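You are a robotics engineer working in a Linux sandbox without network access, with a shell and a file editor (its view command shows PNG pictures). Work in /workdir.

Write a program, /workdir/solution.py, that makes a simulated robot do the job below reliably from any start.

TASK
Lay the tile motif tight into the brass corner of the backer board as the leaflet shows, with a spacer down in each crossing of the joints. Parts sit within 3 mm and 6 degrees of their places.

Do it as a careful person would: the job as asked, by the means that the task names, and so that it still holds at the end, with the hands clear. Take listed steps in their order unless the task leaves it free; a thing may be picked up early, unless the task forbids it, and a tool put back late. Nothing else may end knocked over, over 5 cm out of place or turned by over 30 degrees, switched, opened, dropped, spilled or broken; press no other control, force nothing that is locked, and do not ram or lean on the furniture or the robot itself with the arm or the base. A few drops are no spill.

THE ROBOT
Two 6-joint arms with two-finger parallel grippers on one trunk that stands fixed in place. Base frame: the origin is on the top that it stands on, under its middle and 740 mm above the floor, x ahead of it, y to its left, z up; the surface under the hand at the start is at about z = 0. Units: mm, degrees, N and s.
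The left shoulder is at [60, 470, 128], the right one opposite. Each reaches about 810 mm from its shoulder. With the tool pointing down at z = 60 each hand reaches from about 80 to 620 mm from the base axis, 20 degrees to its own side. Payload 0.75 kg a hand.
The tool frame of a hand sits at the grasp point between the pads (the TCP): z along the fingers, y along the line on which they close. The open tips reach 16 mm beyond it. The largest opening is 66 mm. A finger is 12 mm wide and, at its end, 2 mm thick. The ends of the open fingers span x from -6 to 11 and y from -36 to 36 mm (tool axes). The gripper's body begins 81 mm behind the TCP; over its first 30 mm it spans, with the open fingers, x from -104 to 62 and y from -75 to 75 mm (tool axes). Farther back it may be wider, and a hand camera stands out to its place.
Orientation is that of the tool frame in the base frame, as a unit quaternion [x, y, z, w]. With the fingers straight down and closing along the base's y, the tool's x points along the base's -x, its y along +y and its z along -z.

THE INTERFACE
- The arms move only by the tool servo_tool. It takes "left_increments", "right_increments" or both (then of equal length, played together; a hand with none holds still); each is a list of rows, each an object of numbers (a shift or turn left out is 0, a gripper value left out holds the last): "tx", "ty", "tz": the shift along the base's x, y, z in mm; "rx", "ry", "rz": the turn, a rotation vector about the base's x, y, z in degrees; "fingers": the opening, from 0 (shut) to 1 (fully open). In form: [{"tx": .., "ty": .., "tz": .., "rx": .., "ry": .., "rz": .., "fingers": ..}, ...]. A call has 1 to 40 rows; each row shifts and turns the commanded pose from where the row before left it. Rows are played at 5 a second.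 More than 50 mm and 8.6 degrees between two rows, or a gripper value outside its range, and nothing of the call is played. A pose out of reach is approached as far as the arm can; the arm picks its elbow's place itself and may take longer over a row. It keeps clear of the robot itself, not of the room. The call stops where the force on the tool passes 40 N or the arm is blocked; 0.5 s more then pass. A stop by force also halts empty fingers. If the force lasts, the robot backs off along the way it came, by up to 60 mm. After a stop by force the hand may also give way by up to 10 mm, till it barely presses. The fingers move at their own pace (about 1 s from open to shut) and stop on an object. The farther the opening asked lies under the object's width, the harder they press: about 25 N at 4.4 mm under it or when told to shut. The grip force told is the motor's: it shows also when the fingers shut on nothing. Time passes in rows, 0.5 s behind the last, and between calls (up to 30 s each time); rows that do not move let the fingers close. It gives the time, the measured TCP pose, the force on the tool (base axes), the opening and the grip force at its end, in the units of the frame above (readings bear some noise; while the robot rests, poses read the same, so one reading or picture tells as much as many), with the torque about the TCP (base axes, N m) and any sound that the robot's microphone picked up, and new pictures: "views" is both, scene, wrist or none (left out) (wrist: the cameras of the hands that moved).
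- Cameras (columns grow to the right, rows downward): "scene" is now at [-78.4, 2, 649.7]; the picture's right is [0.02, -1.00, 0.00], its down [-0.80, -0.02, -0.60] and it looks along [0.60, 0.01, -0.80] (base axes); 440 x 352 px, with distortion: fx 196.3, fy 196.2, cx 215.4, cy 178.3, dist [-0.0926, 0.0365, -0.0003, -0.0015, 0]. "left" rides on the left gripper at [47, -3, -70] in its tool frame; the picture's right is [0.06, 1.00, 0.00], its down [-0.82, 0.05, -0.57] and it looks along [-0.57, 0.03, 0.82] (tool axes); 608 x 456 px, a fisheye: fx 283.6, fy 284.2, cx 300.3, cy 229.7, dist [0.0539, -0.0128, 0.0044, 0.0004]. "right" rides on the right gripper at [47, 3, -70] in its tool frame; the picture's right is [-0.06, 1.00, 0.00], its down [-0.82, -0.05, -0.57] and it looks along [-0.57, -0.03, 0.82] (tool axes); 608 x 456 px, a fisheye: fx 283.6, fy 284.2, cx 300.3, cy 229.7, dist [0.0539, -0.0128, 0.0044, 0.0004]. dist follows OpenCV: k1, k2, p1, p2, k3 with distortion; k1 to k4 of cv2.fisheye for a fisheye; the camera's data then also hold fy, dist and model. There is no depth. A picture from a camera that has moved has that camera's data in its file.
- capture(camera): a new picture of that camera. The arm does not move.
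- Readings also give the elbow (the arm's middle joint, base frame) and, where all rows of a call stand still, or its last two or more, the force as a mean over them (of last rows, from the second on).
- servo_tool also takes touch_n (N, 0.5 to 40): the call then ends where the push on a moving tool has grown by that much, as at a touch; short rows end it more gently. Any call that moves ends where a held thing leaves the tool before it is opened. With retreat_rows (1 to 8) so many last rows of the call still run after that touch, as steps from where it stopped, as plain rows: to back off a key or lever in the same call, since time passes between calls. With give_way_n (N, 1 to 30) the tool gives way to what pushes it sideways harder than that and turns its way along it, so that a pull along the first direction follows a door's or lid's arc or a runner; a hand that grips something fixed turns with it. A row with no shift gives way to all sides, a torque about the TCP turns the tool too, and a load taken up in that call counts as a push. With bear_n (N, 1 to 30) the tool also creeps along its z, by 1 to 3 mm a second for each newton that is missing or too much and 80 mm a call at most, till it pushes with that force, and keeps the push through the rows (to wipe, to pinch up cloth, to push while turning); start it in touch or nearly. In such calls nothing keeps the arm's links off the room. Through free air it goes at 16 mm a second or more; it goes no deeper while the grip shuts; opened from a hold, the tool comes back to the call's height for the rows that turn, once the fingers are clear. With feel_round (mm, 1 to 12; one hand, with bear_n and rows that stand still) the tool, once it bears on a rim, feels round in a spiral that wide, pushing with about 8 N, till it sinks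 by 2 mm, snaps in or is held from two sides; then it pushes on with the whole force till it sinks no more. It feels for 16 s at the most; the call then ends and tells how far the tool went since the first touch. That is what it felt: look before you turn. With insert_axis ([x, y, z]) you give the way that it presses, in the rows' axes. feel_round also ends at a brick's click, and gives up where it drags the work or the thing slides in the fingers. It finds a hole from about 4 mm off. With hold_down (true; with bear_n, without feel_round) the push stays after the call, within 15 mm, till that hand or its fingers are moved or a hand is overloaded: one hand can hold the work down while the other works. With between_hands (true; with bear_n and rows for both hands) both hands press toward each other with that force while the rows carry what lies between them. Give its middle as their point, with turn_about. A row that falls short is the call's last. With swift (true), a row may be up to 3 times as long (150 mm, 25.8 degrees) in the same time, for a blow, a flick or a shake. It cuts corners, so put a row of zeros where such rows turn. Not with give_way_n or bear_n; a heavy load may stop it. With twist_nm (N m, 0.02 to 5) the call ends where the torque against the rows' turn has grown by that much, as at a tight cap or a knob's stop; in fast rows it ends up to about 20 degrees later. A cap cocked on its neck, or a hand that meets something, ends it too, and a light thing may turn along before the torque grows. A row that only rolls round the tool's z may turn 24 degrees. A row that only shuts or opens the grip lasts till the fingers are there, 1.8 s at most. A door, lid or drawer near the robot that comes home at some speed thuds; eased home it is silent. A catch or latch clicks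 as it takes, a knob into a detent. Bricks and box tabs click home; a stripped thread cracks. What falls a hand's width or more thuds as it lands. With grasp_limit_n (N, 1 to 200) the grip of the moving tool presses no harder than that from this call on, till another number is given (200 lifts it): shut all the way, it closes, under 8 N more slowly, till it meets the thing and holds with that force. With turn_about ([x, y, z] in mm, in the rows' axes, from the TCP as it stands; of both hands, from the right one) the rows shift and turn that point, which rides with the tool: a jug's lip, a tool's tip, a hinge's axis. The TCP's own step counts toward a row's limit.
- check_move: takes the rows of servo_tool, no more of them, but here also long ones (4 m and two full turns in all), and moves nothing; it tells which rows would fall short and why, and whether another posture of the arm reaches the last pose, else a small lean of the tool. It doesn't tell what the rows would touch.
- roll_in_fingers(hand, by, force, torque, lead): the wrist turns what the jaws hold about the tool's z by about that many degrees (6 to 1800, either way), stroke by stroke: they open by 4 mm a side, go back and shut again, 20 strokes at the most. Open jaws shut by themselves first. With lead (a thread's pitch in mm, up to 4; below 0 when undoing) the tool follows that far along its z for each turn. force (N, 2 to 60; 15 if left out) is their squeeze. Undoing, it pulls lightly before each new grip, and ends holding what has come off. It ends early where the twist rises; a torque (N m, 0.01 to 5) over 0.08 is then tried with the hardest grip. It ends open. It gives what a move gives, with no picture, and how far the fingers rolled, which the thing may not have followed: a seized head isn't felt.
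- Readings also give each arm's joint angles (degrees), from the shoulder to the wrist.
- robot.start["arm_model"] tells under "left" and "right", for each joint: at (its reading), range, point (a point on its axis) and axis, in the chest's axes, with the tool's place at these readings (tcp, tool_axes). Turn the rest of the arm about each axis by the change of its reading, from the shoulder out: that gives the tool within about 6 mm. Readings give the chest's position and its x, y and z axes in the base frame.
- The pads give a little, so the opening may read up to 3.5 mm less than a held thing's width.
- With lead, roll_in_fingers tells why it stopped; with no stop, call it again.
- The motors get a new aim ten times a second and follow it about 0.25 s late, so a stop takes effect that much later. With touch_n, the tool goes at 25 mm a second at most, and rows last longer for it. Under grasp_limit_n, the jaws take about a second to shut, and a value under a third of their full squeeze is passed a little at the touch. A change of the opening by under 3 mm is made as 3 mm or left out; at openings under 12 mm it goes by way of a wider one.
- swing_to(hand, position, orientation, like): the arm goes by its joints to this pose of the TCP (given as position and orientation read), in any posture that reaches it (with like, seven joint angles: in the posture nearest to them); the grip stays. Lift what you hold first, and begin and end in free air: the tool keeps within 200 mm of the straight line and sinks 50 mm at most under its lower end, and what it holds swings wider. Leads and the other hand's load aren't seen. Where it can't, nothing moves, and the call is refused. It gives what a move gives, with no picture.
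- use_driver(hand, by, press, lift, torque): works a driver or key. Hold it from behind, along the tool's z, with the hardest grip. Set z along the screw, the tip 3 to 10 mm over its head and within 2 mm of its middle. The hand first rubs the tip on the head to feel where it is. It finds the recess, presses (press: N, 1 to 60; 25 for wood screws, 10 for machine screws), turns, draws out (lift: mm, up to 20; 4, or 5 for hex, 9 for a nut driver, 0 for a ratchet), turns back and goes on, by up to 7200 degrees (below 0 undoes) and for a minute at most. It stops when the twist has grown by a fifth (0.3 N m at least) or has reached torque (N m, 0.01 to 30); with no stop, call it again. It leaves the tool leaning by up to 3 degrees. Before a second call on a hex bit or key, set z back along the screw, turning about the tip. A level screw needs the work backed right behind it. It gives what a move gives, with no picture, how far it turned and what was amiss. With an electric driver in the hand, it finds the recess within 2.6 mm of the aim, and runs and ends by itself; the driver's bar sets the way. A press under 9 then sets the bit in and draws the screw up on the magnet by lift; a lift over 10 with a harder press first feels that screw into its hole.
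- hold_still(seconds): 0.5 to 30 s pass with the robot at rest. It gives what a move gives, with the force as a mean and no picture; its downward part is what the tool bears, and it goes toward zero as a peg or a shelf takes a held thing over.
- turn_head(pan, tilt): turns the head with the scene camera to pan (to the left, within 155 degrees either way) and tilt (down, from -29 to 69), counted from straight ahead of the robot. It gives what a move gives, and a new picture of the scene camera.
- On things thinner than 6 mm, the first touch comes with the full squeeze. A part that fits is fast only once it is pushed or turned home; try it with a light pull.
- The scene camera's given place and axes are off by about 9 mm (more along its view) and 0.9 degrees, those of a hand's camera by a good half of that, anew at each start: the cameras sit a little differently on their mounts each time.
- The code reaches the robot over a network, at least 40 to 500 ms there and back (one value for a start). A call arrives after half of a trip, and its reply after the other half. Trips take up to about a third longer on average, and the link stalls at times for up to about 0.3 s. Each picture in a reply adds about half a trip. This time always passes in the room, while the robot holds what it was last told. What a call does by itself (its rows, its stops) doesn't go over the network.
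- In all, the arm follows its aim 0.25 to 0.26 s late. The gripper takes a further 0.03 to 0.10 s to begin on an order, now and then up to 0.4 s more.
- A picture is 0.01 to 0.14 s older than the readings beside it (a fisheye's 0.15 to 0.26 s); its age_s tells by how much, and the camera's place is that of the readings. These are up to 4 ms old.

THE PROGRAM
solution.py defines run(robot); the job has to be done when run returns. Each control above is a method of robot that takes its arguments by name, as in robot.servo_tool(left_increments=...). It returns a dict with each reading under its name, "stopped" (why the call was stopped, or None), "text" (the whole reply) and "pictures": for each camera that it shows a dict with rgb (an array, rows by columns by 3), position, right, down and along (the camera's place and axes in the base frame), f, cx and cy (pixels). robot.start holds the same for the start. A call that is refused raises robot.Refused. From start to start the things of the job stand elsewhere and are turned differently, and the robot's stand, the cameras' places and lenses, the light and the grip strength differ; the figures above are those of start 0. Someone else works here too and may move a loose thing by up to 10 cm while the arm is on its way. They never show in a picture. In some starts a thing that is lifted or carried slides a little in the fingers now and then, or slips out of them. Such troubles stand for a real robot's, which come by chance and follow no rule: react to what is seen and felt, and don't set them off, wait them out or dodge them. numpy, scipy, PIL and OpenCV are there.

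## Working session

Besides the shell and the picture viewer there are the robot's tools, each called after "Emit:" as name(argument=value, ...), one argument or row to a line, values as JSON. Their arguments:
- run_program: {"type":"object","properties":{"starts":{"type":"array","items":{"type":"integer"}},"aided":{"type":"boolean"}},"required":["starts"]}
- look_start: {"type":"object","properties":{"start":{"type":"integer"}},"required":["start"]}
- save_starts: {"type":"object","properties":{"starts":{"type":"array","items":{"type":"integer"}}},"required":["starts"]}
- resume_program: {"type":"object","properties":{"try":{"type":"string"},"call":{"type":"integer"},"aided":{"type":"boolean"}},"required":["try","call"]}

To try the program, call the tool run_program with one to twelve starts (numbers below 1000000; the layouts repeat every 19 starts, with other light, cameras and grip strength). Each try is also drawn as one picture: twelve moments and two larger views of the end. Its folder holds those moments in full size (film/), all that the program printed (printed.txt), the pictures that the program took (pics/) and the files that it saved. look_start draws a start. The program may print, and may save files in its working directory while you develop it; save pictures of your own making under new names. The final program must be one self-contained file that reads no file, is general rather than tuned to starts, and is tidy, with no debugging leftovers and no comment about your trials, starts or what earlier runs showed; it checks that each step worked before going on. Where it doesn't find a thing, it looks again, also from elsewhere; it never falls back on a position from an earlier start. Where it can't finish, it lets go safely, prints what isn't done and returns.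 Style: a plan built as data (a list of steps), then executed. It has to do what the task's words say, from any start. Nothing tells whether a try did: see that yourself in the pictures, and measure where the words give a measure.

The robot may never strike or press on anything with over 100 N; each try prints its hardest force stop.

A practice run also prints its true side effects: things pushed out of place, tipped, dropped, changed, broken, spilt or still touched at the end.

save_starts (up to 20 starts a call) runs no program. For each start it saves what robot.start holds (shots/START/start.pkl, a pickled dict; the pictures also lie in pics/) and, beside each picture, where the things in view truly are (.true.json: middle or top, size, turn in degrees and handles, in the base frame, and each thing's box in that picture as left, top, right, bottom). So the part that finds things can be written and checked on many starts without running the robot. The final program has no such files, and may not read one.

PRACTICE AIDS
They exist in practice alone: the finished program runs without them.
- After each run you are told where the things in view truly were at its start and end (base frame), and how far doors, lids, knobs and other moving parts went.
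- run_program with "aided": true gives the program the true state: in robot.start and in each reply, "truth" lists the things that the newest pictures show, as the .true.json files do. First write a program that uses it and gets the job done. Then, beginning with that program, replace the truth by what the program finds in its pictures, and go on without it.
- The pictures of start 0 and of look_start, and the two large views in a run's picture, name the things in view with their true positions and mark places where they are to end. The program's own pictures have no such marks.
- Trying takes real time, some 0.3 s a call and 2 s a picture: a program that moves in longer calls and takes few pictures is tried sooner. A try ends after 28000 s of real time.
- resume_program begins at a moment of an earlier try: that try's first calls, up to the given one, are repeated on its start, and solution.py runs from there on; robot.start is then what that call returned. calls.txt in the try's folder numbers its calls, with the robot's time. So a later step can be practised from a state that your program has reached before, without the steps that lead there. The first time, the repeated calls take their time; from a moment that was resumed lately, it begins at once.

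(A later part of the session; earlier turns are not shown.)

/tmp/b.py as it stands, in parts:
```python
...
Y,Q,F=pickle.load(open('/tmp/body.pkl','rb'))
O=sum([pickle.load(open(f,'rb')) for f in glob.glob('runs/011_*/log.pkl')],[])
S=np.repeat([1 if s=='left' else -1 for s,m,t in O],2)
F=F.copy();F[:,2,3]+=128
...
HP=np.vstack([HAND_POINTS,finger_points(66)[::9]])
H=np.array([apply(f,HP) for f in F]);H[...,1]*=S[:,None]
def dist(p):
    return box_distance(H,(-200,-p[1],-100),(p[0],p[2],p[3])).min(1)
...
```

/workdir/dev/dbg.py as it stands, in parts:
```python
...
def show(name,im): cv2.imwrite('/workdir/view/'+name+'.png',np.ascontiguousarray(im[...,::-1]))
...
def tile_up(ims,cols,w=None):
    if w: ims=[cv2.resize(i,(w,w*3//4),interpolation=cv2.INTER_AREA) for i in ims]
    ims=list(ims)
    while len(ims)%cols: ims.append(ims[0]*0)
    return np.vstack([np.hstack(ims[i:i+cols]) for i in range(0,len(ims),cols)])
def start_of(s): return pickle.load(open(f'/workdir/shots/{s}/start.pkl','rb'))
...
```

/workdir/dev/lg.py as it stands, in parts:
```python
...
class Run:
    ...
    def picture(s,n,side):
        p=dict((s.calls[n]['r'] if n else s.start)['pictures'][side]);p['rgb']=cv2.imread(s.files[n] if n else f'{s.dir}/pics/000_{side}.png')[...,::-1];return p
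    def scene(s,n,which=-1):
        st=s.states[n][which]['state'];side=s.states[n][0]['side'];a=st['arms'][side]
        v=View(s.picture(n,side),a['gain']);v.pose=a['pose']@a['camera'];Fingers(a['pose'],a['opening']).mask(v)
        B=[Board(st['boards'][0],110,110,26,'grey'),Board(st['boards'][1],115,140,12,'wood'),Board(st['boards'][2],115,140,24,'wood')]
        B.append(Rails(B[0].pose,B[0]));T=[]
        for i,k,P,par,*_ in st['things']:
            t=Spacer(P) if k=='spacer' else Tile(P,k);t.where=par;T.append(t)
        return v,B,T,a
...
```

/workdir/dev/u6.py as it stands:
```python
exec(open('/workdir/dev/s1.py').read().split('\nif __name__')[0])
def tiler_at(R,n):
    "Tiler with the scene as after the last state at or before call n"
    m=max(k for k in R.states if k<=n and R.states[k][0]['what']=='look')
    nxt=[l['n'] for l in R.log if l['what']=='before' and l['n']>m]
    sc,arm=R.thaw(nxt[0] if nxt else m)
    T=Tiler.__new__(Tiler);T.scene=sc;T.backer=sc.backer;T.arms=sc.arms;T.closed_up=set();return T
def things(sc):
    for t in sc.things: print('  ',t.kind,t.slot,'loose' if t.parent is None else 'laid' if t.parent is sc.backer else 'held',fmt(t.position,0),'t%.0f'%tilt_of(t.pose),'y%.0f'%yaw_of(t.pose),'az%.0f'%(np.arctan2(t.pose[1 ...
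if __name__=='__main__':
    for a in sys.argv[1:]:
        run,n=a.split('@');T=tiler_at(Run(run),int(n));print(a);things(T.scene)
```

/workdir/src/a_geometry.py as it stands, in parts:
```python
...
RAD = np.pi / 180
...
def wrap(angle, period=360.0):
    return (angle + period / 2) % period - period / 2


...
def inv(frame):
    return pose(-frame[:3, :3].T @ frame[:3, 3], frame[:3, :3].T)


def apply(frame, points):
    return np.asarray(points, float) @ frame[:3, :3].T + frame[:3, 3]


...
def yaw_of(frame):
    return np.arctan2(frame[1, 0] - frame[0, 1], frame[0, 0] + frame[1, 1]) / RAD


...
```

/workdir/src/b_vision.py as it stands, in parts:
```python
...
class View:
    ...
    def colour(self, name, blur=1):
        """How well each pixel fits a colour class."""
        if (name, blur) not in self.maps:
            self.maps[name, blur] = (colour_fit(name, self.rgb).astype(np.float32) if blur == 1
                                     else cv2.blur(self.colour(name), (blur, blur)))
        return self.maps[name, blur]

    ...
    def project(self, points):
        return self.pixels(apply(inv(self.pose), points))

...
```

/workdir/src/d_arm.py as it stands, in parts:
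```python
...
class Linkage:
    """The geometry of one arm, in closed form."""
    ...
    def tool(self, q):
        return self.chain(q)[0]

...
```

View /workdir/view/a.png

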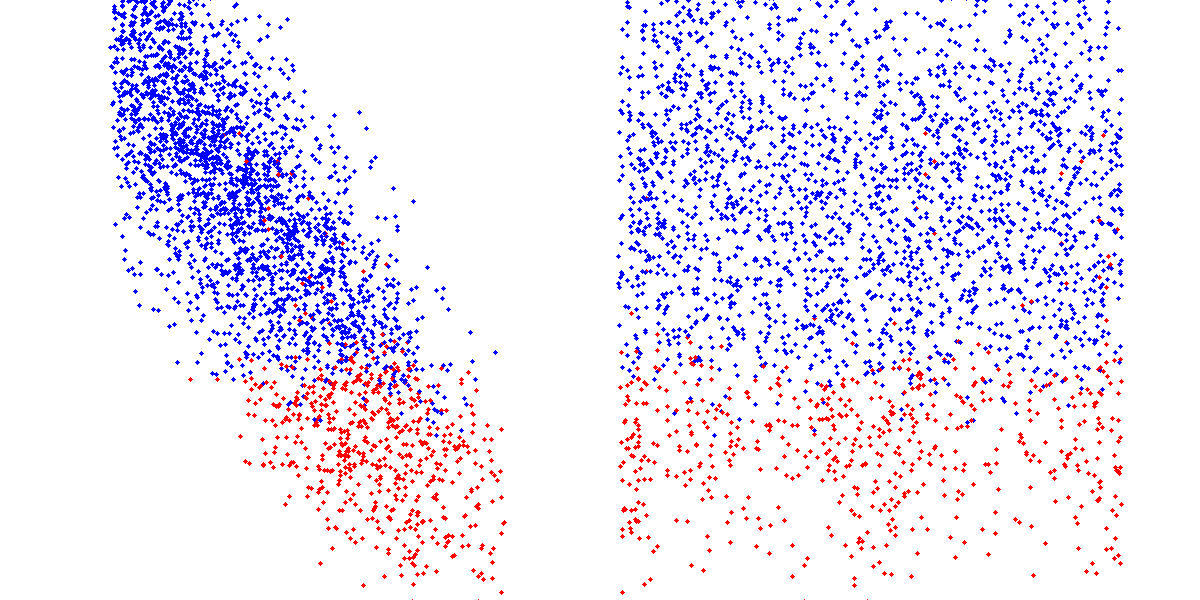

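```bash
cd /workdir && cat > /tmp/c.py <<'EOF'
exec(open('/tmp/b.py').read().split('def dist(p)')[0])
def dist2(p,H):
    rr=np.hypot(H[...,0]-p[1],H[...,1]);return np.hypot(np.maximum(rr-p[0],0),np.maximum(H[...,2]-p[3],0)).min(1)
d=dist2((52,5,0,30),H)
for i in np.where(Y&(d>75))[0]: print(i%2,'%.0f'%d[i],F[i,:3,3]*(1,S[i],1),Q[i],O[i//2][2][17:130])
for nm,P,q,s in (('11',(139.9,335.8,68.1),(71.7,-30.2,150.8,-11.1,61.7,68.9),'left'),('11',(145.4,336.6,70.6),(68.4,-31.4,150.8,-10,61.2,66),'left'),('9',(178,-360,80),(26,-29.1,148,15,66,82.2),'right'),('9',(170.7,-361,61),(33.1,-29.1,151.6,10.2,60,93.4),'right'),('9',(193,-380,84),(18.1,-31.6,148.5,14,65.7,66.4),'right')):
    L=Linkage(start_of(9),s);T=L.tool(np.array(q));h=(apply(T,HP)-L.shoulder*(1,1,0))[None];print(nm,T[:3,3],dist2((52,5,0,30),h))
EOF
python3 /tmp/c.py
```

```text
1 148 [  42.06   12.52  191.16] [ 35.36 -37.86 139.89 -11.38 118.74 155.45] all short: row 6 (row 6: the arm would meet the robot's body; short by 5.0 mm and 0.0 degrees; no clear posture r
0 127 [ 81.13 -25.62 173.64] [ -78.22  -55.54  149.23   27.89  115.03 -148.75] all short: row 5, 6 (row 5: the arm would meet the robot's body; short by 27.0 mm and 31.0 degrees; no clear post
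1 103 [ 90.44  -3.28 147.68] [-108.75  -65.06  155.40   27.88  115.08 -148.76] all short: row 5, 6 (row 5: the arm would meet the robot's body; short by 27.0 mm and 31.0 degrees; no clear post
1 85 [ 46.59  -3.53 132.64] [ -0.64 -71.82 151.65   1.17  95.17  16.10] all short: row 6 (row 6: the arm would meet the robot's body; short by 12.0 mm and 5.0 degrees; no clear posture 
0 135 [  84.49   26.12  180.38] [ 73.04 -56.92 147.35 -28.94 113.81 127.70] all short: row 5, 6 (row 5: the arm would meet the robot's body; short by 18.0 mm and 6.0 degrees; no clear postu
1 112 [  83.50   37.02  156.02] [ 80.31 -66.77 153.06 -28.97 113.76 127.60] all short: row 5, 6 (row 5: the arm would meet the robot's body; short by 18.0 mm and 6.0 degrees; no clear postu
1 77 [ 108.95 -147.90   47.43] [ 12.91 -13.49 153.98  42.82  61.96  56.00] all short: row 6 (row 6: the arm would meet the robot's body; short by 4.0 mm and 1.0 degrees; no clear posture r
0 75 [152.57 -20.00  56.05] [ 24.99 -39.19 159.29 -17.07  52.19  -1.49] fall short: row 5, 6 (row 5: the arm would meet the robot's body; short by 7.0 mm and 1.0 degrees; no clear postu
1 116 [ 49.79 -11.83 166.23] [ -49.18  -48.15  144.79   14.06  110.66 -164.69] fall short: row 6 (row 6: the arm would meet the robot's body; short by 12.0 mm and 14.0 degrees; no clear postur
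0 98 [ 78.01 -36.97 143.09] [ -32.48  -45.88  148.57   21.79   99.73 -130.76] fall short: row 5, 6 (row 5: the arm would meet the robot's body; short by 6.0 mm and 4.0 degrees; no clear postu
1 78 [ 70.10 -29.39 123.85] [ -51.46  -52.96  154.60   21.81   99.70 -130.71] fall short: row 5, 6 (row 5: the arm would meet the robot's body; short by 6.0 mm and 4.0 degrees; no clear postu
0 80 [ 60.94 -86.25 109.01] [135.32 -50.20 160.25 -31.54  94.34 119.97] fall short: row 5, 6 (row 5: the arm would meet the robot's body; short by 27.0 mm and 19.0 degrees; no clear pos
0 85 [  92.12    4.93  135.33] [ 53.59 -34.37 148.32 -23.03  99.51 157.85] all short: row 5, 6 (row 5: the arm would meet the robot's body; short by 11.0 mm and 1.0 degrees; no clear postu
0 96 [ 39.43 -27.37 141.82] [115.48 -41.57 150.83 -14.52 108.89 157.60] all short: row 5, 6 (row 5: the arm would meet the robot's body; short by 33.0 mm and 24.0 degrees; no clear post
1 77 [ 49.19 -16.99 122.66] [133.40 -47.64 157.39 -14.53 108.88 157.58] all short: row 5, 6 (row 5: the arm would meet the robot's body; short by 33.0 mm and 24.0 degrees; no clear post
0 80 [ 50.34 -40.50 119.50] [ -49.87  -43.30  156.13   19.40  103.14 -141.64] all short: row 5, 6 (row 5: the arm would meet the robot's body; short by 36.0 mm and 34.0 degrees; no clear post
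0 139 [ 79.74 -12.79 183.07] [-81.72 -59.95 145.87  26.37 114.46  43.24] all short: row 5, 6 (row 5: the arm would meet the robot's body; short by 12.0 mm and 15.0 degrees; another postu
1 114 [  82.83   11.50  159.06] [-113.18  -70.61  151.18   26.35  114.50   43.17] all short: row 5, 6 (row 5: the arm would meet the robot's body; short by 12.0 mm and 15.0 degrees; another postu
1 75 [ 176.38   25.56   30.87] [  3.71 -20.93 153.35 -14.55  47.35  72.63] all short: row 6 (row 6: the arm would meet the robot's body; short by 3.0 mm and 1.0 degrees; no clear posture r
1 80 [123.87 -28.03  74.99] [  30.45  -51.62  159.71  -12.58   62.60 -155.66] all short: row 6 (row 6: the arm would meet the robot's body; short by 15.0 mm and 1.0 degrees; no clear posture 
1 123 [ 65.81 -59.65 163.38] [102.43 -37.54 144.83 -23.78 106.80 -31.16] fall short: row 6 (row 6: the arm would meet the robot's body; short by 5.0 mm and 4.0 degrees; no clear posture 
1 84 [ 41.05 -41.54 129.86] [ 51.02 -57.91 149.75  -1.66  93.74  37.25] fall short: row 6 (row 6: the arm would meet the robot's body; short by 14.0 mm and 2.0 degrees; no clear posture
1 107 [  71.73   40.20  158.08] [ -92.39  -40.45  146.33   22.50  106.30 -158.96] fall short: row 6 (row 6: the arm would meet the robot's body; short by 10.0 mm and 9.0 degrees; no clear posture
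0 103 [ 141.53   15.31   93.38] [   9.14  -54.58  157.90  -12.44   60.95 -160.16] fall short: row 5, 6 (row 5: the arm would meet the robot's body; short by 7.0 mm and 1.0 degrees; no clear postu
1 88 [ 84.46 -17.09 140.59] [ 57.78 -54.73 148.97 -18.25  94.44 158.76] fall short: row 6 (row 6: the arm would meet the robot's body; short by 4.0 mm and 1.0 degrees; no clear posture 
0 94 [ 58.80 -76.92 135.12] [113.07 -53.41 151.87 -25.05  95.09 107.58] all short: row 5, 6 (row 5: the arm would meet the robot's body; short by 5.0 mm and 3.0 degrees; no clear postur
0 119 [  57.05   12.22  168.37] [ 49.27 -52.19 144.41 -15.72 108.90 152.99] all short: row 5, 6 (row 5: the arm would meet the robot's body; short by 9.0 mm and 1.0 degrees; no clear postur
1 100 [  44.13   26.94  150.53] [ 50.65 -60.83 149.41 -15.72 108.90 152.99] all short: row 5, 6 (row 5: the arm would meet the robot's body; short by 9.0 mm and 1.0 degrees; no clear postur
0 76 [132.74 -81.20  86.28] [ 65.53 -22.70 147.50 -26.82  75.37 -19.59] fall short: row 5, 6 (row 5: the arm would meet the robot's body; short by 3.0 mm and 1.0 degrees; no clear postu
1 91 [  49.75   45.25  135.07] [ -77.49  -47.94  147.79   11.28   97.26 -101.81] fall short: row 6 (row 6: the arm would meet the robot's body; short by 11.0 mm and 9.0 degrees; no clear posture
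0 148 [  61.15   28.83  187.46] [ 41.11 -44.89 141.59 -19.89 114.31 -36.68] fall short: row 5, 6 (row 5: the arm would meet the robot's body; short by 10.0 mm and 1.0 degrees; no clear post
1 134 [  44.90   43.09  174.16] [ 40.49 -51.78 145.96 -19.89 114.31 -36.68] fall short: row 5, 6 (row 5: the arm would meet the robot's body; short by 10.0 mm and 1.0 degrees; no clear post
0 75 [147.55 -89.49  53.69] [  8.05 -33.91 158.74  26.70  49.20 -85.35] fall short: row 5, 6 (row 5: the arm would meet the robot's body; short by 4.0 mm and 1.0 degrees; no clear postu
1 76 [ 164.75   44.33   63.65] [ 12.45 -35.30 157.93 -29.22  53.92  98.99] fall short: row 6 (row 6: the arm would meet the robot's body; short by 8.0 mm and 1.0 degrees; no clear posture 
1 138 [  67.17   39.44  185.11] [ -97.48  -45.82  142.37   22.82  112.18 -140.81] fall short: row 6 (row 6: the arm would meet the robot's body; short by 11.0 mm and 11.0 degrees; no clear postur
1 76 [  41.88 -173.53   63.12] [117.13 -25.90 157.48 -42.06  60.46 141.73] fall short: row 6 (row 6: the arm would meet the robot's body; short by 7.0 mm and 2.0 degrees; no clear posture 
11 [ 140.06  335.55   67.99] [ 74.41]
11 [ 145.43  336.64   70.63] [ 77.10]
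9 [ 178.59 -359.47   80.87] [ 82.45]
9 [ 170.74 -361.08   60.99] [ 69.16]
9 [ 193.37 -379.95   84.62] [ 80.23]
```

```bash
cd /workdir && cat > /tmp/c.py <<'EOF'
exec(open('/tmp/b.py').read().split('def dist(p)')[0])
real=[]
for nm,P,q,s in (('11',(139.9,335.8,68.1),(71.7,-30.2,150.8,-11.1,61.7,68.9),'left'),('11',(145.4,336.6,70.6),(68.4,-31.4,150.8,-10,61.2,66),'left'),('9',(178,-360,80),(26,-29.1,148,15,66,82.2),'right'),('9',(170.7,-361,61),(33.1,-29.1,151.6,10.2,60,93.4),'right'),('9',(193,-380,84),(18.1,-31.6,148.5,14,65.7,66.4),'right')):
    L=Linkage(start_of(9),s);T=L.tool(np.array(q));real.append(apply(T,HP)-L.shoulder*(1,1,0))
real=np.array(real)
for z0 in (0,40,70,100):
  for sl in (0.2,0.3,0.4,0.5,0.7):
    f=lambda H:(np.hypot(H[...,0],H[...,1])+sl*np.maximum(H[...,2]-z0,0)).min(1)
    d=f(H);t=np.percentile(d[Y],99);print(z0,sl,'%.0f %.0f'%(t,d[Y].max()),'lost',(d[~Y]<t).sum(),(d[~Y&(F[:,2,3]<70)]<t).sum(),f(real))
EOF
python3 /tmp/c.py
```

```text
0 0.2 122 128 lost 533 130 [ 109.89  111.20  117.90  103.99  116.81]
0 0.3 131 139 lost 440 111 [ 125.04  126.45  133.50  118.02  133.57]
0 0.4 138 149 lost 343 96 [ 140.19  141.70  149.10  132.05  149.54]
0 0.5 147 155 lost 280 95 [ 153.27  156.41  160.41  144.40  160.68]
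0 0.7 162 170 lost 219 116 [ 165.94  169.40  176.37  156.19  174.66]
40 0.2 114 120 lost 533 130 [ 101.89  103.20  109.90   95.99  108.81]
40 0.3 120 127 lost 443 113 [ 113.04  114.45  121.50  106.02  121.57]
40 0.4 122 133 lost 342 95 [ 124.19  125.70  133.10  116.05  133.54]
40 0.5 127 135 lost 273 88 [ 133.27  136.41  140.41  124.40  140.68]
40 0.7 135 142 lost 209 104 [ 137.94  141.40  148.37  128.19  146.66]
70 0.2 109 115 lost 566 143 [  95.89   97.20  103.90   89.99  102.81]
70 0.3 112 119 lost 460 124 [ 104.04  105.45  112.50   97.02  112.57]
70 0.4 113 121 lost 369 105 [ 112.19  113.70  121.10  104.05  121.54]
70 0.5 115 121 lost 291 90 [ 120.08  121.96  125.41  109.40  125.75]
70 0.7 117 121 lost 203 77 [ 121.59  123.91  127.55  113.19  125.75]
100 0.2 107 115 lost 620 161 [ 89.89  91.20  97.90  83.99  96.81]
100 0.3 109 115 lost 553 158 [  95.04   96.45  103.50   88.02  103.57]
100 0.4 109 115 lost 485 147 [ 100.19  101.70  109.10   92.05  109.54]
100 0.5 110 118 lost 432 141 [ 105.08  106.96  110.41   96.08  113.52]
100 0.7 111 119 lost 342 128 [ 108.36  110.86  111.84   99.92  114.72]
```

```bash
cd /workdir && python3 dev/lg.py tr 010:15 298 330 | cut -c1-200; python3 dev/lg.py crop 010:15@303,304,310 010:2@255,258,261; cat dev/u7.py | head -30
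```

```text
298 r take_spac r4 o21.3 g0 F(2 -0 2) tip(317.5 165.2 51.7) B28/56 sp/l(326.3 167.6 32.9) y-38.8 t43.5 62/64 m0.97
299 r close_on r6 o21.3 g0 F(1 1 3) 
300 r close_on r2 o10.5 g33 F(1 1 4) 
301 r close_on r6 o10.5 g33 F(0 0 -3) tip(321.2 165.6 67.5) B28/70 sp/r(327.8 166.9 64.8) y-34.1 t44.4 68/73 m0.95
302 r cruise r19 o10.5 g33 F(-0 -9 -1) tip(30.3 -26.7 72.4) B41/77 sp/r(28.2 -28.9 65.6) y0.1 t0.2 25/57 m0.74
303 r lower r7 o10.5 g33 F(1 3 3) tip(31.5 -25.4 54.0) B40/65 sp/r(29.4 -27.6 47.2) y-0.0 t0.1 35/58 m0.77
304 r sink r5 o10.5 g33 F(-2 -0 12) tip(31.6 -25.2 50.1) B39/60 sp/r(29.4 -27.4 43.3) y0.2 t0.4 34/57 m0.78
305 r sink r3 o10.5 g33 F(0 -5 -1) 
306 r lower r3 o10.5 g33 F(-0 -5 -0) tip(30.9 -25.8 52.2) B39/65 sp/r(28.7 -28.1 45.5) y0.1 t0.4 25/57 m0.75
307 r sink r4 o10.5 g33 F(-2 7 12) tip(29.6 -25.9 50.0) B38/61 sp/r(27.2 -28.2 43.4) y0.6 t1.5 34/58 m0.82
308 r sink r3 o10.5 g33 F(-1 -5 -1) 
309 r lower r3 o10.5 g33 F(-1 -6 -2) tip(29.6 -24.1 52.7) B39/64 sp/r(27.2 -26.4 46.1) y0.4 t1.4 27/57 m0.77
310 r sink r5 o10.5 g33 F(-2 -9 7) tip(29.6 -25.2 49.9) B39/61 sp/r(27.2 -27.5 43.3) y0.4 t0.6 28/56 m0.82
311 r sink r3 o10.5 g33 F(-1 -2 -2) 
312 r lower r3 o10.5 g33 F(-0 -4 -2) tip(31.2 -24.8 50.6) B39/61 sp/r(28.9 -27.2 44.0) y0.1 t0.3 22/54 m0.78
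313 r sink r4 o10.5 g33 F(-1 3 13) tip(30.8 -24.8 50.0) B38/62 sp/r(28.3 -27.1 43.4) y0.0 t1.4 26/57 m0.79
314 r sink r3 o10.5 g33 F(-1 -7 -0) 
315 r lower r3 o10.5 g33 F(-0 5 0) tip(29.8 -25.0 53.2) B38/65 sp/r(27.3 -27.4 46.6) y0.1 t1.2 28/57 m0.77
316 r sink r5 o10.5 g33 F(-4 -9 12) tip(29.1 -24.3 49.9) B36/61 sp/r(26.7 -26.7 43.3) y1.0 t0.7 23/57 m0.81
317 r sink r3 o10.5 g33 F(1 3 -0) 
318 r lower r3 o10.5 g33 F(-0 -6 -2) tip(31.9 -25.2 50.2) B39/59 sp/r(29.5 -27.7 43.7) y0.6 t0.3 32/57 m0.80
319 r lower r3 o10.5 g33 F(-1 -7 -0) tip(30.8 -24.7 52.3) B39/63 sp/r(28.4 -27.1 45.7) y0.1 t0.2 30/57 m0.77
320 r sink r4 o10.5 g32 F(-2 6 15) tip(30.5 -23.9 49.9) B38/60 sp/r(27.9 -26.3 43.4) y0.3 t1.2 26/57 m0.78
321 r sink r3 o10.5 g33 F(-1 -7 -1) 
322 r lower r3 o10.5 g33 F(-0 4 1) tip(30.5 -23.8 51.7) B39/62 sp/r(28.0 -26.2 45.2) y0.4 t1.0 33/57 m0.76
323 r sink r4 o10.5 g33 F(-3 -9 11) tip(30.1 -24.0 49.7) B38/59 sp/r(27.7 -26.4 43.2) y-0.1 t0.3 30/57 m0.81
324 r sink r3 o10.5 g33 F(0 -1 -1) 
325 r lower r3 o10.5 g33 F(0 -4 -2) tip(31.0 -23.3 50.6) B37/61 sp/r(28.6 -25.7 44.1) y-0.0 t0.2 27/57 m0.76
326 r sink r4 o10.5 g33 F(-0 7 13) tip(29.5 -23.3 50.0) B39/61 sp/r(26.9 -25.6 43.5) y0.1 t0.9 23/57 m0.78
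327 r sink r3 o10.5 g33 F(-1 -7 -1) tip(28.8 -22.8 53.0) B39/61 sp/r(26.2 -25.2 46.5) y-0.2 t1.1 23/57 m0.78
   !! a spacer does not go into its crossing
328 r free_hand r6 o10.5 g33 F(0 -1 -3) 
329 r cruise r18 o10.5 g33 F(3 5 -0) tip(167.2 5.8 68.8) B63/66 sp/r(173.0 9.4 65.9) y-12.6 t39.6 62/72 m0.93
330 r set_down r7 o10.5 g33 F(0 -0 2) tip(170.0 7.4 44.3) B53/54 sp/r(175.7 11.1 41.4) y-11.4 t39.8 62/72 m0.93
exec(open('/workdir/dev/u6.py').read().split('\nif __name__')[0])
def gaps(sc):
    T=sc.tiles;L=np.array([[OUTWARD@T[i,j].local[:3,3] for j in range(3)] for i in range(3)])
    return 'first '+fmt(L[0,:,0]+53.5)+fmt(L[:,0,1]+53.5)+' gaps '+fmt((np.diff(L[...,0],axis=0)-50).ravel())+fmt((np.diff(L[...,1],axis=1)-50).ravel())+' skew %.1f'%max(abs(wrap(yaw_of(t.local),90)) for t in T.values())
if __name__=='__main__':
  for d in sorted(glob.glob('/workdir/runs/%s_start*'%sys.argv[1])):
    R=Run(d.split('/')[-1]);ns=[l['n'] for l in R.log if l['what']=='before' and l['n'] in R.calls and R.calls[l['n']]['stack'][0].startswith('set_spacer')]
    if not ns: continue
    tries={}
    for n,l in R.calls.items():
        if l['stack'][-1:]==['sink'] and n in R.states and R.calls[n-1]['stack'][-1]=='lower': tries[l['stack'][0][11:]]=tries.get(l['stack'][0][11:],0)+1
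    print(d[-7:],gaps(R.thaw(ns[0])[0]),list(tries.values()))
```

View /workdir/view/a.png

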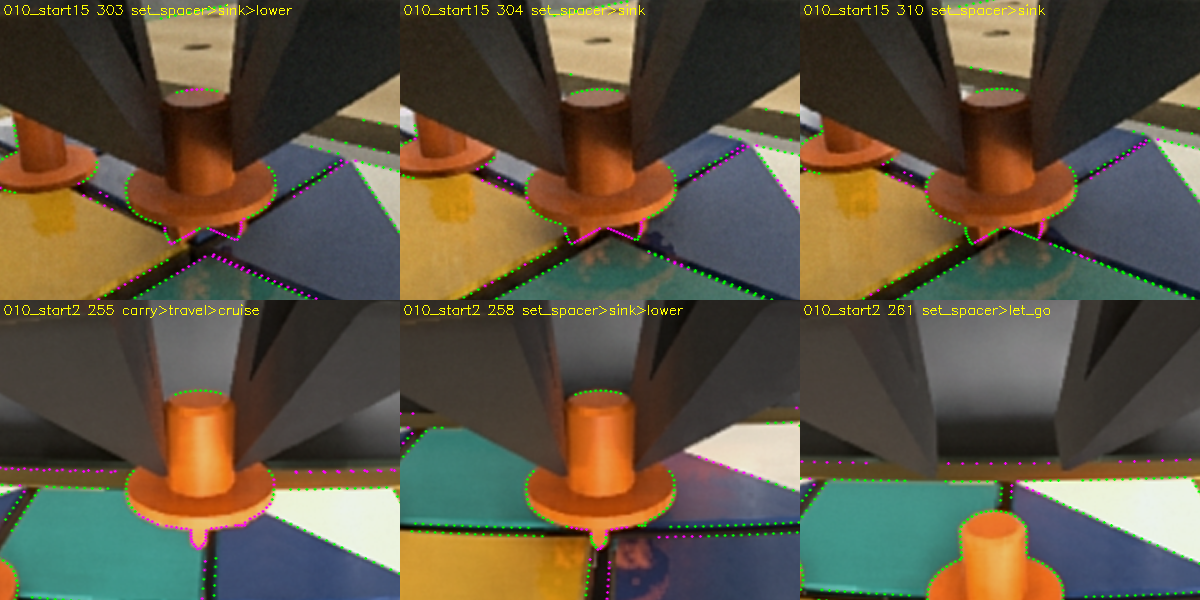

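```bash
cd /workdir && cat dev/u6.py; cat > /tmp/a.py <<'EOF'
exec(open('/workdir/dev/u6.py').read().split('\nif __name__')[0])
R=Run('010:15')
for n in (296,302,303,304,307,310,316,323,327,329):
    if n not in R.states: continue
    st=R.states[n][-1]['state'];B=inv(st['boards'][0]);tr=R.calls[n]['r'].get('truth');tr=tr['things'] if isinstance(tr,dict) else tr
    tb=[t for t in tr if t['name']=='backer board']
    print(n,'est backer',fmt(st['boards'][0][:2,3]),'%.1f'%yaw_of(st['boards'][0]),[(t['centre'],t['yaw']) for t in tb])
    for i,k,P,par,se,ex,m in st['things']:
        if st['slots'][i] in ((1,1),(1,2),(2,1),(2,2)) and k!='spacer' or par=='right':
            t=min(tr,key=lambda t:np.linalg.norm(np.array(t['centre'])-P[:3,3]))
            print('    ',k,st['slots'][i],fmt(P[:3,3]),'%.1f'%wrap(yaw_of(P),90),fmt((B@P)[:2,3]),'%d/%d'%(se,ex),t['centre'],'%.1f'%wrap(t['yaw'],90))
EOF
python3 /tmp/a.py
```

```text
exec(open('/workdir/dev/s1.py').read().split('\nif __name__')[0])
def tiler_at(R,n):
    "Tiler with the scene as after the last state at or before call n"
    m=max(k for k in R.states if k<=n and R.states[k][0]['what']=='look')
    nxt=[l['n'] for l in R.log if l['what']=='before' and l['n']>m]
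    sc,arm=R.thaw(nxt[0] if nxt else m)
    T=Tiler.__new__(Tiler);T.scene=sc;T.backer=sc.backer;T.arms=sc.arms;T.closed_up=set();return T
def things(sc):
    for t in sc.things: print('  ',t.kind,t.slot,'loose' if t.parent is None else 'laid' if t.parent is sc.backer else 'held',fmt(t.position,0),'t%.0f'%tilt_of(t.pose),'y%.0f'%yaw_of(t.pose),'az%.0f'%(np.arctan2(t.pose[1,2],t.pose[0,2])/RAD),'m%.2f'%t.match,'%d/%d'%(t.seen,t.expected))
if __name__=='__main__':
    for a in sys.argv[1:]:
        run,n=a.split('@');T=tiler_at(Run(run),int(n));print(a);things(T.scene)
296 est backer (237.8 -24.4) -90.6 [([240.0, -23.0, 18.0], -91.0)]
     yellow (1, 1) (237.0 -26.8 36.0) 0.1 (2.5 -0.8) 0/0 [240.0, -26.0, 31.0] 0.0
     blue (1, 2) (236.5 -80.3 36.0) -1.5 (55.9 -0.7) 0/0 [238.0, -79.0, 31.0] -3.0
     teal (2, 1) (184.2 -25.0 36.0) -0.8 (1.2 -53.6) 0/0 [185.0, -25.0, 31.0] -2.0
     corner (2, 2) (182.9 -77.9 36.0) -0.4 (54.0 -54.3) 0/0 [185.0, -76.0, 31.0] -1.0
302 est backer (238.3 -24.8) -91.0 [([240.0, -23.0, 18.0], -91.0)]
     yellow (1, 1) (238.0 -27.2 36.0) -0.3 (2.3 -0.3) 30/44 [240.0, -26.0, 31.0] 0.0
     blue (1, 2) (236.4 -81.2 36.0) -2.4 (56.4 -0.9) 38/39 [238.0, -79.0, 31.0] -3.0
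     teal (2, 1) (183.3 -26.1 36.0) -1.5 (2.3 -55.0) 70/71 [185.0, -25.0, 31.0] -2.0
     corner (2, 2) (183.3 -77.7 36.0) -1.0 (53.9 -54.1) 117/123 [185.0, -76.0, 31.0] -1.0
     spacer None (208.9 -52.5 65.6) -1.0 (28.2 -28.9) 25/57 [210.0, -51.0, 70.0] 9.0
303 est backer (238.8 -25.0) -91.0 [([240.0, -23.0, 18.0], -91.0)]
     yellow (1, 1) (238.6 -27.3 36.0) -0.2 (2.3 -0.2) 19/36 [240.0, -26.0, 31.0] 0.0
     blue (1, 2) (237.0 -81.2 36.0) -2.5 (56.2 -0.9) 13/15 [238.0, -79.0, 31.0] -3.0
     teal (2, 1) (183.7 -26.5 36.0) -1.3 (2.4 -55.1) 64/98 [185.0, -25.0, 31.0] -2.0
     corner (2, 2) (183.8 -78.1 36.0) -0.9 (54.0 -54.1) 100/118 [185.0, -76.0, 31.0] -1.0
     spacer None (210.7 -53.9 47.2) -1.0 (29.4 -27.6) 35/58 [212.0, -53.0, 52.0] 9.0
304 est backer (239.1 -25.1) -91.0 [([240.0, -23.0, 18.0], -91.0)]
     yellow (1, 1) (238.9 -27.4 36.0) -0.2 (2.3 -0.2) 21/34 [240.0, -26.0, 31.0] 0.0
     blue (1, 2) (237.2 -81.2 36.0) -2.6 (56.1 -1.0) 13/15 [238.0, -79.0, 31.0] -3.0
     teal (2, 1) (183.9 -26.7 36.0) -1.4 (2.6 -55.2) 62/91 [185.0, -25.0, 31.0] -2.0
     corner (2, 2) (184.2 -78.0 36.0) -0.9 (53.9 -54.0) 86/111 [185.0, -76.0, 31.0] -1.0
     spacer None (211.2 -54.0 43.3) -0.8 (29.4 -27.4) 34/57 [212.0, -52.0, 48.0] 9.0
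307 est backer (239.5 -25.1) -91.1 [([240.0, -23.0, 18.0], -91.0)]
     yellow (1, 1) (239.3 -27.4 36.0) -0.3 (2.3 -0.1) 27/32 [240.0, -26.0, 31.0] 0.0
     blue (1, 2) (237.3 -81.1 36.0) -3.1 (56.1 -1.1) 12/14 [238.0, -79.0, 31.0] -3.0
     teal (2, 1) (184.1 -26.7 36.0) -1.5 (2.7 -55.3) 59/94 [185.0, -25.0, 31.0] -1.0
     corner (2, 2) (184.8 -77.8 36.0) -1.0 (53.8 -53.7) 95/111 [186.0, -76.0, 31.0] -1.0
     spacer None (210.7 -51.7 43.4) -0.5 (27.2 -28.2) 34/58 [211.0, -50.0, 48.0] 9.0
310 est backer (239.4 -25.1) -91.1 [([240.0, -23.0, 18.0], -91.0)]
     yellow (1, 1) (239.3 -27.4 36.0) -0.4 (2.3 -0.0) 23/32 [240.0, -26.0, 31.0] 0.0
     blue (1, 2) (237.2 -81.1 36.0) -3.4 (56.0 -1.0) 12/14 [238.0, -79.0, 31.0] -3.0
     teal (2, 1) (184.2 -26.7 36.0) -1.3 (2.7 -55.2) 69/94 [185.0, -25.0, 31.0] -1.0
     corner (2, 2) (184.6 -77.8 36.0) -1.0 (53.8 -53.6) 97/112 [186.0, -76.0, 31.0] -1.0
     spacer None (211.3 -51.8 43.3) -0.7 (27.2 -27.5) 28/56 [212.0, -50.0, 48.0] 9.0
316 est backer (239.6 -25.0) -91.3 [([240.0, -23.0, 18.0], -91.0)]
     yellow (1, 1) (239.8 -27.2 36.0) -0.5 (2.2 0.2) 19/29 [240.0, -26.0, 31.0] 0.0
     blue (1, 2) (237.2 -81.1 36.0) -4.1 (56.1 -1.2) 13/15 [238.0, -79.0, 31.0] -3.0
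     teal (2, 1) (184.6 -26.4 36.0) -1.0 (2.6 -55.0) 68/93 [185.0, -25.0, 31.0] -1.0
     corner (2, 2) (185.1 -77.6 36.0) -0.8 (53.8 -53.4) 97/112 [186.0, -76.0, 31.0] -1.0
     spacer None (212.3 -51.2 43.3) -0.3 (26.7 -26.7) 23/57 [213.0, -50.0, 48.0] 9.0
323 est backer (239.9 -25.0) -91.3 [([240.0, -23.0, 18.0], -91.0)]
     yellow (1, 1) (240.5 -27.0 36.0) -0.5 (2.0 0.6) 20/32 [241.0, -25.0, 31.0] -1.0
     blue (1, 2) (237.9 -80.6 36.0) -3.8 (55.6 -0.8) 11/13 [238.0, -79.0, 31.0] -4.0
     teal (2, 1) (184.9 -26.2 36.0) -0.4 (2.5 -55.0) 61/92 [186.0, -25.0, 31.0] 0.0
     corner (2, 2) (185.9 -77.6 36.0) -0.7 (53.8 -52.8) 77/110 [187.0, -75.0, 31.0] 0.0
     spacer None (212.9 -52.1 43.2) -1.4 (27.7 -26.4) 30/57 [214.0, -50.0, 48.0] 7.0
327 est backer (239.7 -24.7) -91.3 [([240.0, -23.0, 18.0], -91.0)]
     yellow (1, 1) (240.4 -26.7 36.0) -0.6 (2.0 0.7) 19/29 [241.0, -25.0, 31.0] -1.0
     blue (1, 2) (237.4 -80.0 36.0) -3.5 (55.3 -1.0) 11/14 [239.0, -79.0, 31.0] -4.0
     teal (2, 1) (184.7 -26.1 36.0) -0.4 (2.6 -55.0) 65/96 [186.0, -25.0, 31.0] 0.0
     corner (2, 2) (186.1 -77.0 36.0) -0.3 (53.4 -52.4) 92/112 [187.0, -75.0, 31.0] 0.0
     spacer None (214.0 -50.3 46.5) -1.5 (26.2 -25.2) 23/57 [215.0, -49.0, 51.0] 7.0
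329 est backer (239.2 -24.4) -91.1 [([240.0, -23.0, 18.0], -91.0)]
     yellow (1, 1) (239.9 -26.3 36.0) -0.4 (2.0 0.7) 0/0 [241.0, -25.0, 31.0] -1.0
     blue (1, 2) (237.1 -79.7 36.0) -3.3 (55.3 -1.0) 0/0 [239.0, -79.0, 31.0] -4.0
     teal (2, 1) (184.3 -25.9 36.0) -0.2 (2.6 -54.9) 17/18 [186.0, -25.0, 31.0] 0.0
     corner (2, 2) (185.8 -76.8 36.0) -0.1 (53.4 -52.4) 41/42 [187.0, -75.0, 31.0] 0.0
     spacer None (245.2 -197.5 65.9) -13.7 (173.0 9.4) 62/72 [246.0, -193.0, 69.0] -12.0
```

```bash
cd /workdir && cat > dev/v1.py <<'EOF'
exec(open('/workdir/dev/u6.py').read().split('\nif __name__')[0])
for d in sorted(glob.glob('/workdir/runs/%s_start*'%sys.argv[1])):
    R=Run(d.split('/')[-1]);out=[]
    for n,l in R.calls.items():
        if l['stack'][:1] and l['stack'][0].startswith('set_spacer') and l['stack'][1:2]==['carry'] and n in R.states:
            st=R.states[n][-1]['state'];tr=l['r']['truth'];tr=tr['things'] if isinstance(tr,dict) else tr
            for i,k,P,par,se,ex,m in st['things']:
                if par in('left','right'):
                    t=min(tr,key=lambda t:np.linalg.norm(np.array(t['centre'])-P[:3,3]))
                    g=inv(P)@st['arms'][par]['pose'];cam=apply(g,st['arms'][par]['camera'][:3,3])
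                    out.append('%d: e%.0f t%s a%.0f m%.2f'%(n,wrap(yaw_of(P)-t['yaw'],90),t['tilt'],wrap(np.arctan2(cam[1],cam[0])/RAD,90),m))
    print(d[-7:],' | '.join(out))
EOF
python3 dev/v1.py 010; python3 dev/lg.py crop 010:15@298,301,302;  python3 -c "
import cv2;a=cv2.imread('/workdir/view/a.png');cv2.imwrite('/workdir/view/b.png',a)"; python3 dev/lg.py rawcrop 010:15@298,301,302; python3 -c "
import cv2,numpy as np;a=cv2.imread('/workdir/view/a.png');b=cv2.imread('/workdir/view/b.png');cv2.imwrite('/workdir/view/a.png',np.vstack([a,b]))"
```

```text
_start0 275: e1 t1 a43 m0.92 | 288: e1 t1 a43 m0.90 | 298: e1 t1 a-18 m0.95
start11 
start13 327: e1 t0 a-40 m0.94 | 338: e5 t1 a-18 m0.82 | 352: e0 t1 a-15 m0.95 | 364: e-0 t0 a-17 m0.70
start14 259: e-0 t0 a-18 m0.95 | 272: e1 t1 a3 m0.94 | 282: e-1 t1 a-4 m0.89 | 294: e3 t1 a-39 m0.76
start15 236: e-1 t1 a-2 m0.95 | 249: e-2 t1 a-31 m0.93 | 281: e2 t0 a-30 m0.62 | 302: e-10 t1 a-44 m0.74 | 349: e0 t1 a-44 m0.75
start16 259: e1 t0 a-14 m0.95 | 274: e0 t1 a-15 m0.96 | 285: e1 t1 a44 m0.80 | 296: e0 t1 a-41 m0.78
start17 
start18 245: e-0 t1 a14 m0.70 | 310: e-1 t1 a-41 m0.93 | 358: e-0 t0 a17 m0.70 | 423: e0 t1 a-41 m0.93
_start2 243: e-1 t0 a40 m0.79 | 255: e-1 t1 a4 m0.53 | 277: e1 t1 a29 m0.90 | 290: e-1 t1 a-38 m0.87 | 301: e-3 t1 a43 m0.74
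_start3 260: e-3 t0 a17 m0.93 | 271: e-1 t1 a-7 m0.96 | 287: e-2 t1 a34 m0.78 | 326: e-0 t1 a42 m0.74
_start7 249: e-1 t0 a-22 m0.93 | 259: e-1 t0 a-37 m0.92 | 269: e-1 t1 a-19 m0.69
_start9 245: e0 t0 a41 m0.93 | 279: e-0 t0 a44 m0.82
```

View /workdir/view/a.png

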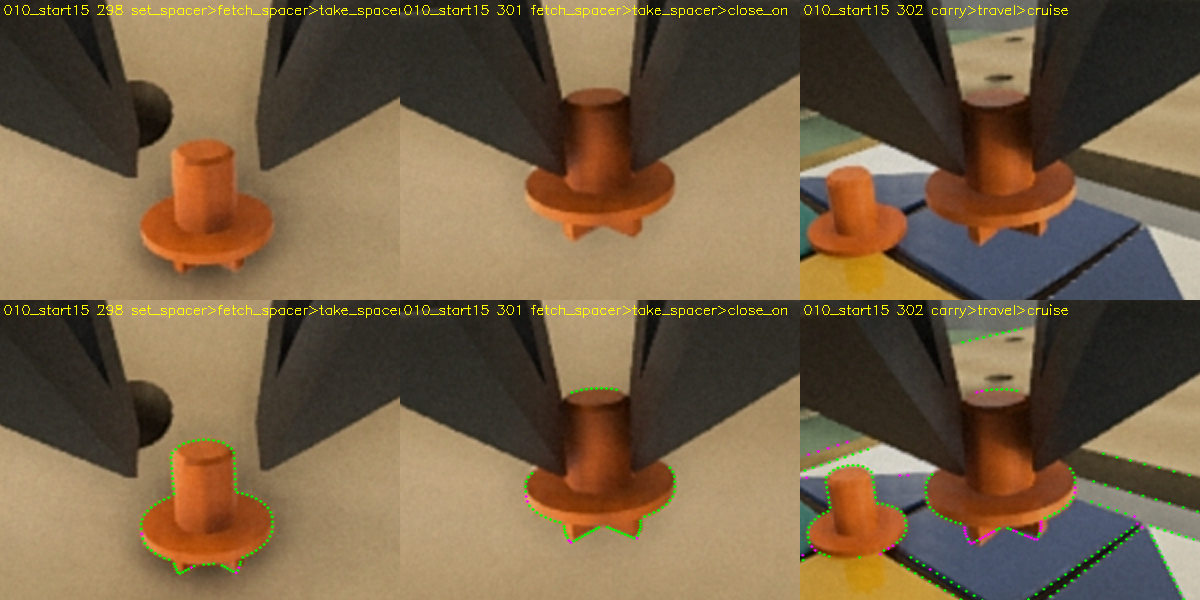

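```bash
cd /workdir && cat > /tmp/a.py <<'EOF'
exec(open('/workdir/dev/u6.py').read().split('\nif __name__')[0])
ims=[];ms=[]
for nm,n in (('2',255),('15',281),('18',245),('18',248),('7',269),('13',364),('3',326),('2',301)):
    R=Run('010:'+nm);v,B,T,a=R.scene(n);t=[t for t in T if t.where in('left','right')][0]
    c=v.project(apply(t.pose,(0,0,3))).astype(int);sl=np.s_[c[1]-50:c[1]+50,c[0]-50:c[0]+50]
    up=lambda x:cv2.resize(np.clip(x,0,255).astype('uint8'),None,fx=3,fy=3,interpolation=cv2.INTER_NEAREST)[::-1,::-1]
    ims.append(up(v.rgb[sl]));ms.append(up(np.repeat(v.colour('orange')[sl][...,None],3,2)*255))
    if n==255:
        for p in ((0,0,8),(7,0,-3),(-7,0,-3),(0,7,-3),(0,-7,-3),(0,0,-4)):
            u=v.project(apply(t.pose,p)).round().astype(int);print(p,R.picture(n,R.states[n][0]['side'])['rgb'][u[1],u[0]],v.rgb[u[1],u[0]],v.gain)
show('a',tile_up(ims[:4]+ms[:4]+ims[4:]+ms[4:],4))
EOF
python3 /tmp/a.py
```

```text
(0, 0, 8) [ 255  177   90] [ 236.07  169.19   88.88] [ 0.93  0.96  0.99]
(7, 0, -3) [ 255  164   74] [ 236.07  156.76   73.08] [ 0.93  0.96  0.99]
(-7, 0, -3) [ 255  199  108] [ 236.07  190.22  106.66] [ 0.93  0.96  0.99]
(0, 7, -3) [ 196   81   21] [ 181.45   77.43   20.74] [ 0.93  0.96  0.99]
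(0, -7, -3) [ 201   84   24] [ 186.08   80.29   23.70] [ 0.93  0.96  0.99]
(0, 0, -4) [ 209   82   10] [ 193.49   78.38    9.88] [ 0.93  0.96  0.99]
```

View /workdir/view/a.png

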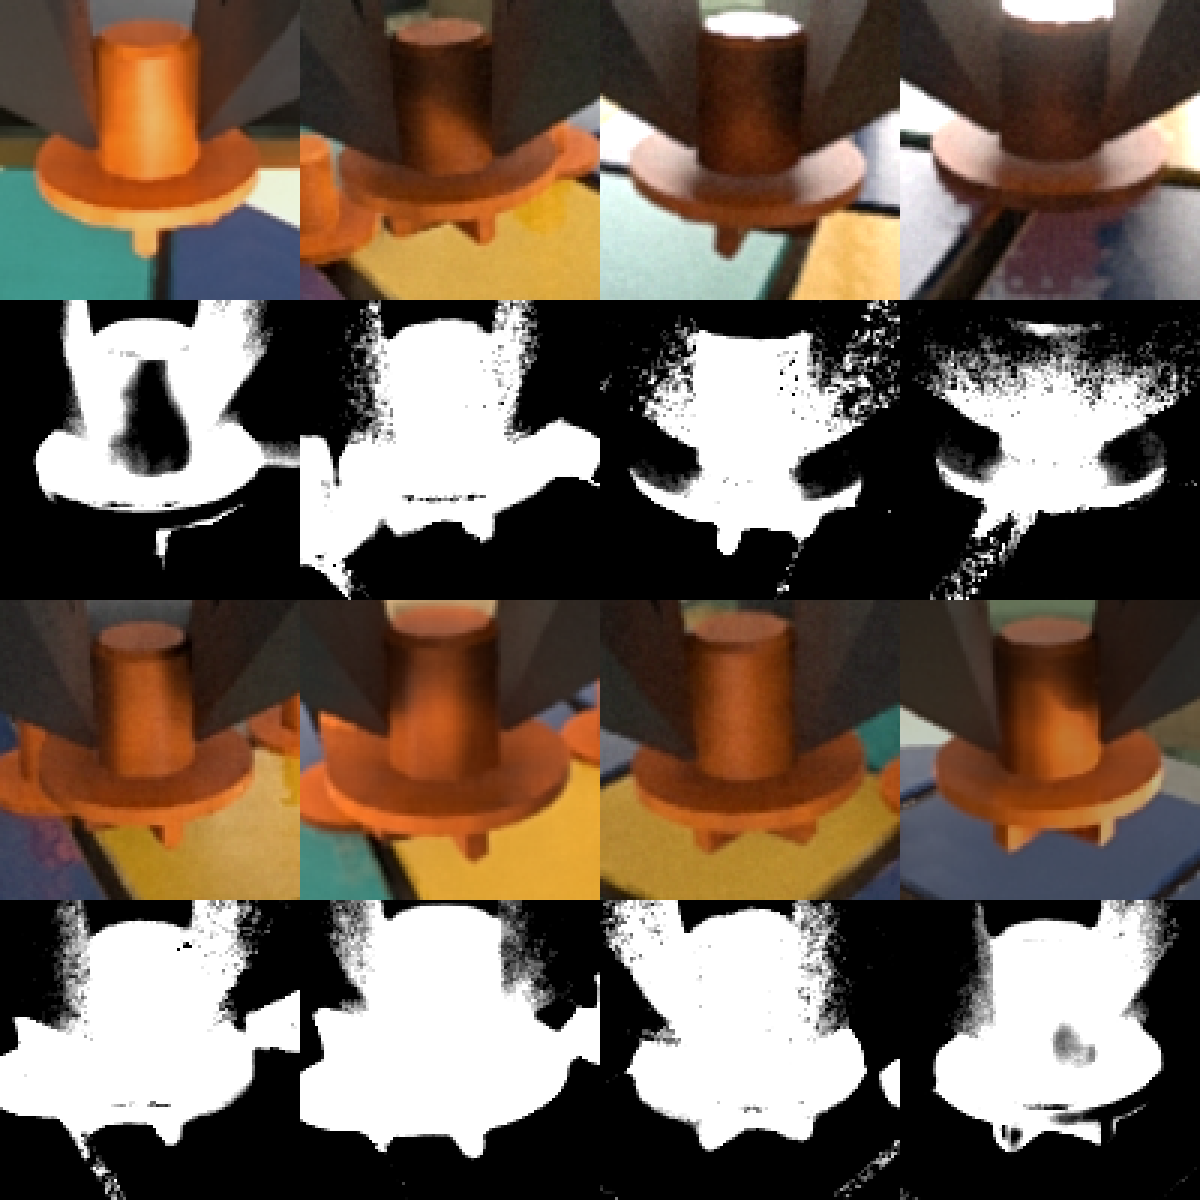

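```bash
cd /workdir && python3 dev/u6.py 010:18@448 010:18@479 | cut -c1-100; python3 - <<'EOF'
exec(open('/workdir/dev/u6.py').read().split('\nif __name__')[0])
R=Run('010:18')
print([(n,R.calls[n]['stack'][-4:]) for n in R.states if 448<n<462])
tr=R.calls[455]['r'].get('truth') or R.calls[454]['r'].get('truth');print([(t['name'],t['centre'],t['yaw'],t['tilt']) for t in (tr['things'] if isinstance(tr,dict) else tr)])
EOF
python3 dev/lg.py im 010:18@454,455,459,460
```

```text
010:18@448
   corner (0, 0) laid (356 28 36) t0 y-176 az-84 m0.83 68/110
   teal (0, 1) laid (305 24 36) t0 y-84 az-74 m0.99 1/27
   corner (0, 2) laid (249 20 36) t0 y94 az-75 m0.96 8/39
   blue (1, 0) laid (351 77 36) t0 y-85 az-78 m0.93 34/126
   yellow (1, 1) laid (300 78 36) t0 y95 az-75 m1.00 43/101
   blue (1, 2) laid (247 73 36) t0 y4 az-76 m0.95 6/68
   corner (2, 0) laid (348 136 36) t0 y-85 az-79 m0.98 16/42
   teal (2, 1) laid (295 131 36) t0 y-85 az-78 m1.00 20/64
   corner (2, 2) laid (241 127 36) t0 y3 az-65 m0.97 33/73
   spacer None loose (310 -252 31) t0 y-127 az36 m0.95 28/28
   spacer None loose (507 -250 13) t114 y-153 az-175 m0.80 25/36
   spacer None loose (346 276 29) t180 y4 az129 m0.93 63/74
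   spacer None held (244 266 51) t41 y-106 az30 m0.82 27/59
010:18@479
   corner (0, 0) laid (357 29 36) t0 y-176 az-85 m0.83 51/66
   teal (0, 1) laid (304 25 36) t0 y-86 az-75 m0.99 46/46
   corner (0, 2) laid (250 21 36) t0 y94 az-77 m0.96 47/49
   yellow (1, 1) laid (299 78 36) t0 y95 az-77 m1.00 32/32
   blue (1, 2) laid (246 74 36) t0 y4 az-77 m0.95 0/0
   corner (2, 0) laid (348 136 36) t0 y-86 az-81 m0.98 44/47
   teal (2, 1) laid (295 131 36) t0 y-85 az-80 m1.00 26/29
   corner (2, 2) laid (241 128 36) t0 y5 az-67 m0.97 0/0
   spacer None loose (244 268 21) t45 y-101 az30 m0.88 69/78
   spacer None loose (348 278 29) t180 y-58 az105 m0.93 63/74
   spacer None loose (507 -250 12) t115 y-121 az-175 m0.80 25/36
   spacer None loose (311 -253 31) t0 y160 az-4 m0.95 28/28
[(450, ['set_down', 'carry', 'travel', 'cruise']), (451, ['free_hands', 'set_down']), (452, ['free_hands', 'set_down']), (454, ['free_hands', 'set_down', 'let_go 12']), (456, ['look_at_backer', 'look_from 0', 'travel', 'cruise']), (457, ['survey', 'look_from 210 -290 0', 'travel', 'cruise']), (458, ['survey', 'look_from 330 -300 0', 'travel', 'cruise']), (459, ['survey', 'look_from 440 -300 0', 'travel', 'cruise']), (461, ['look_at_backer', 'look_from 0', 'travel', 'cruise'])]
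[('backer board', [303.0, 76.0, 18.0], -176.0, 0), ('corner tile', [360.0, 27.0, 31.0], -176.0, 0), ('plain tile', [299.0, 130.0, 31.0], 4.0, 0), ('corner tile', [245.0, 126.0, 31.0], 4.0, 0), ('plain tile', [355.0, 77.0, 31.0], -85.0, 0), ('plain tile', [303.0, 77.0, 31.0], -86.0, 0), ('plain tile', [249.0, 72.0, 31.0], -86.0, 0), ('corner tile', [353.0, 134.0, 31.0], -86.0, 0), ('plain tile', [308.0, 23.0, 31.0], -176.0, 0), ('corner tile', [253.0, 19.0, 31.0], 94.0, 0), ('tile spacer', [354.0, 274.0, 24.0], -166.0, 0), ('tile spacer', [312.0, -252.0, 29.0], -82.0, 0), ('tile spacer', [251.0, 269.0, 25.0], -25.0, 44), ('tile spacer', [504.0, -254.0, 10.0], -80.0, 116), ('tile parts board', [350.0, 345.0, 6.0], -90.0, 0), ('spacer parts board', [273.0, -207.0, 12.0], -82.0, 0)]Traceback (most recent call last):
  File "/workdir/dev/lg.py", line 64, in <module>
    ims+=[R.image(int(n),*((2,100) if 'crop' in cmd else (1,None)),raw='raw' in cmd) for n in ns.split(',')]
          ~~~~~~~^^^^^^^^^^^^^^^^^^^^^^^^^^^^^^^^^^^^^^^^^^^^^^^^^^^^^^^^^^^^^^^^^^^
  File "/workdir/dev/lg.py", line 21, in image
    v,B,T,a=s.scene(n,which);im=cv2.resize(np.clip(v.rgb,0,255).astype('uint8'),None,fx=z,fy=z,interpolation=cv2.INTER_CUBIC)
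            ~~~~~~~^^^^^^^^^
  File "/workdir/dev/lg.py", line 13, in scene
    st=s.states[n][which]['state'];side=s.states[n][0]['side'];a=st['arms'][side]
       ~~~~~~~~^^^
KeyError: 455
```

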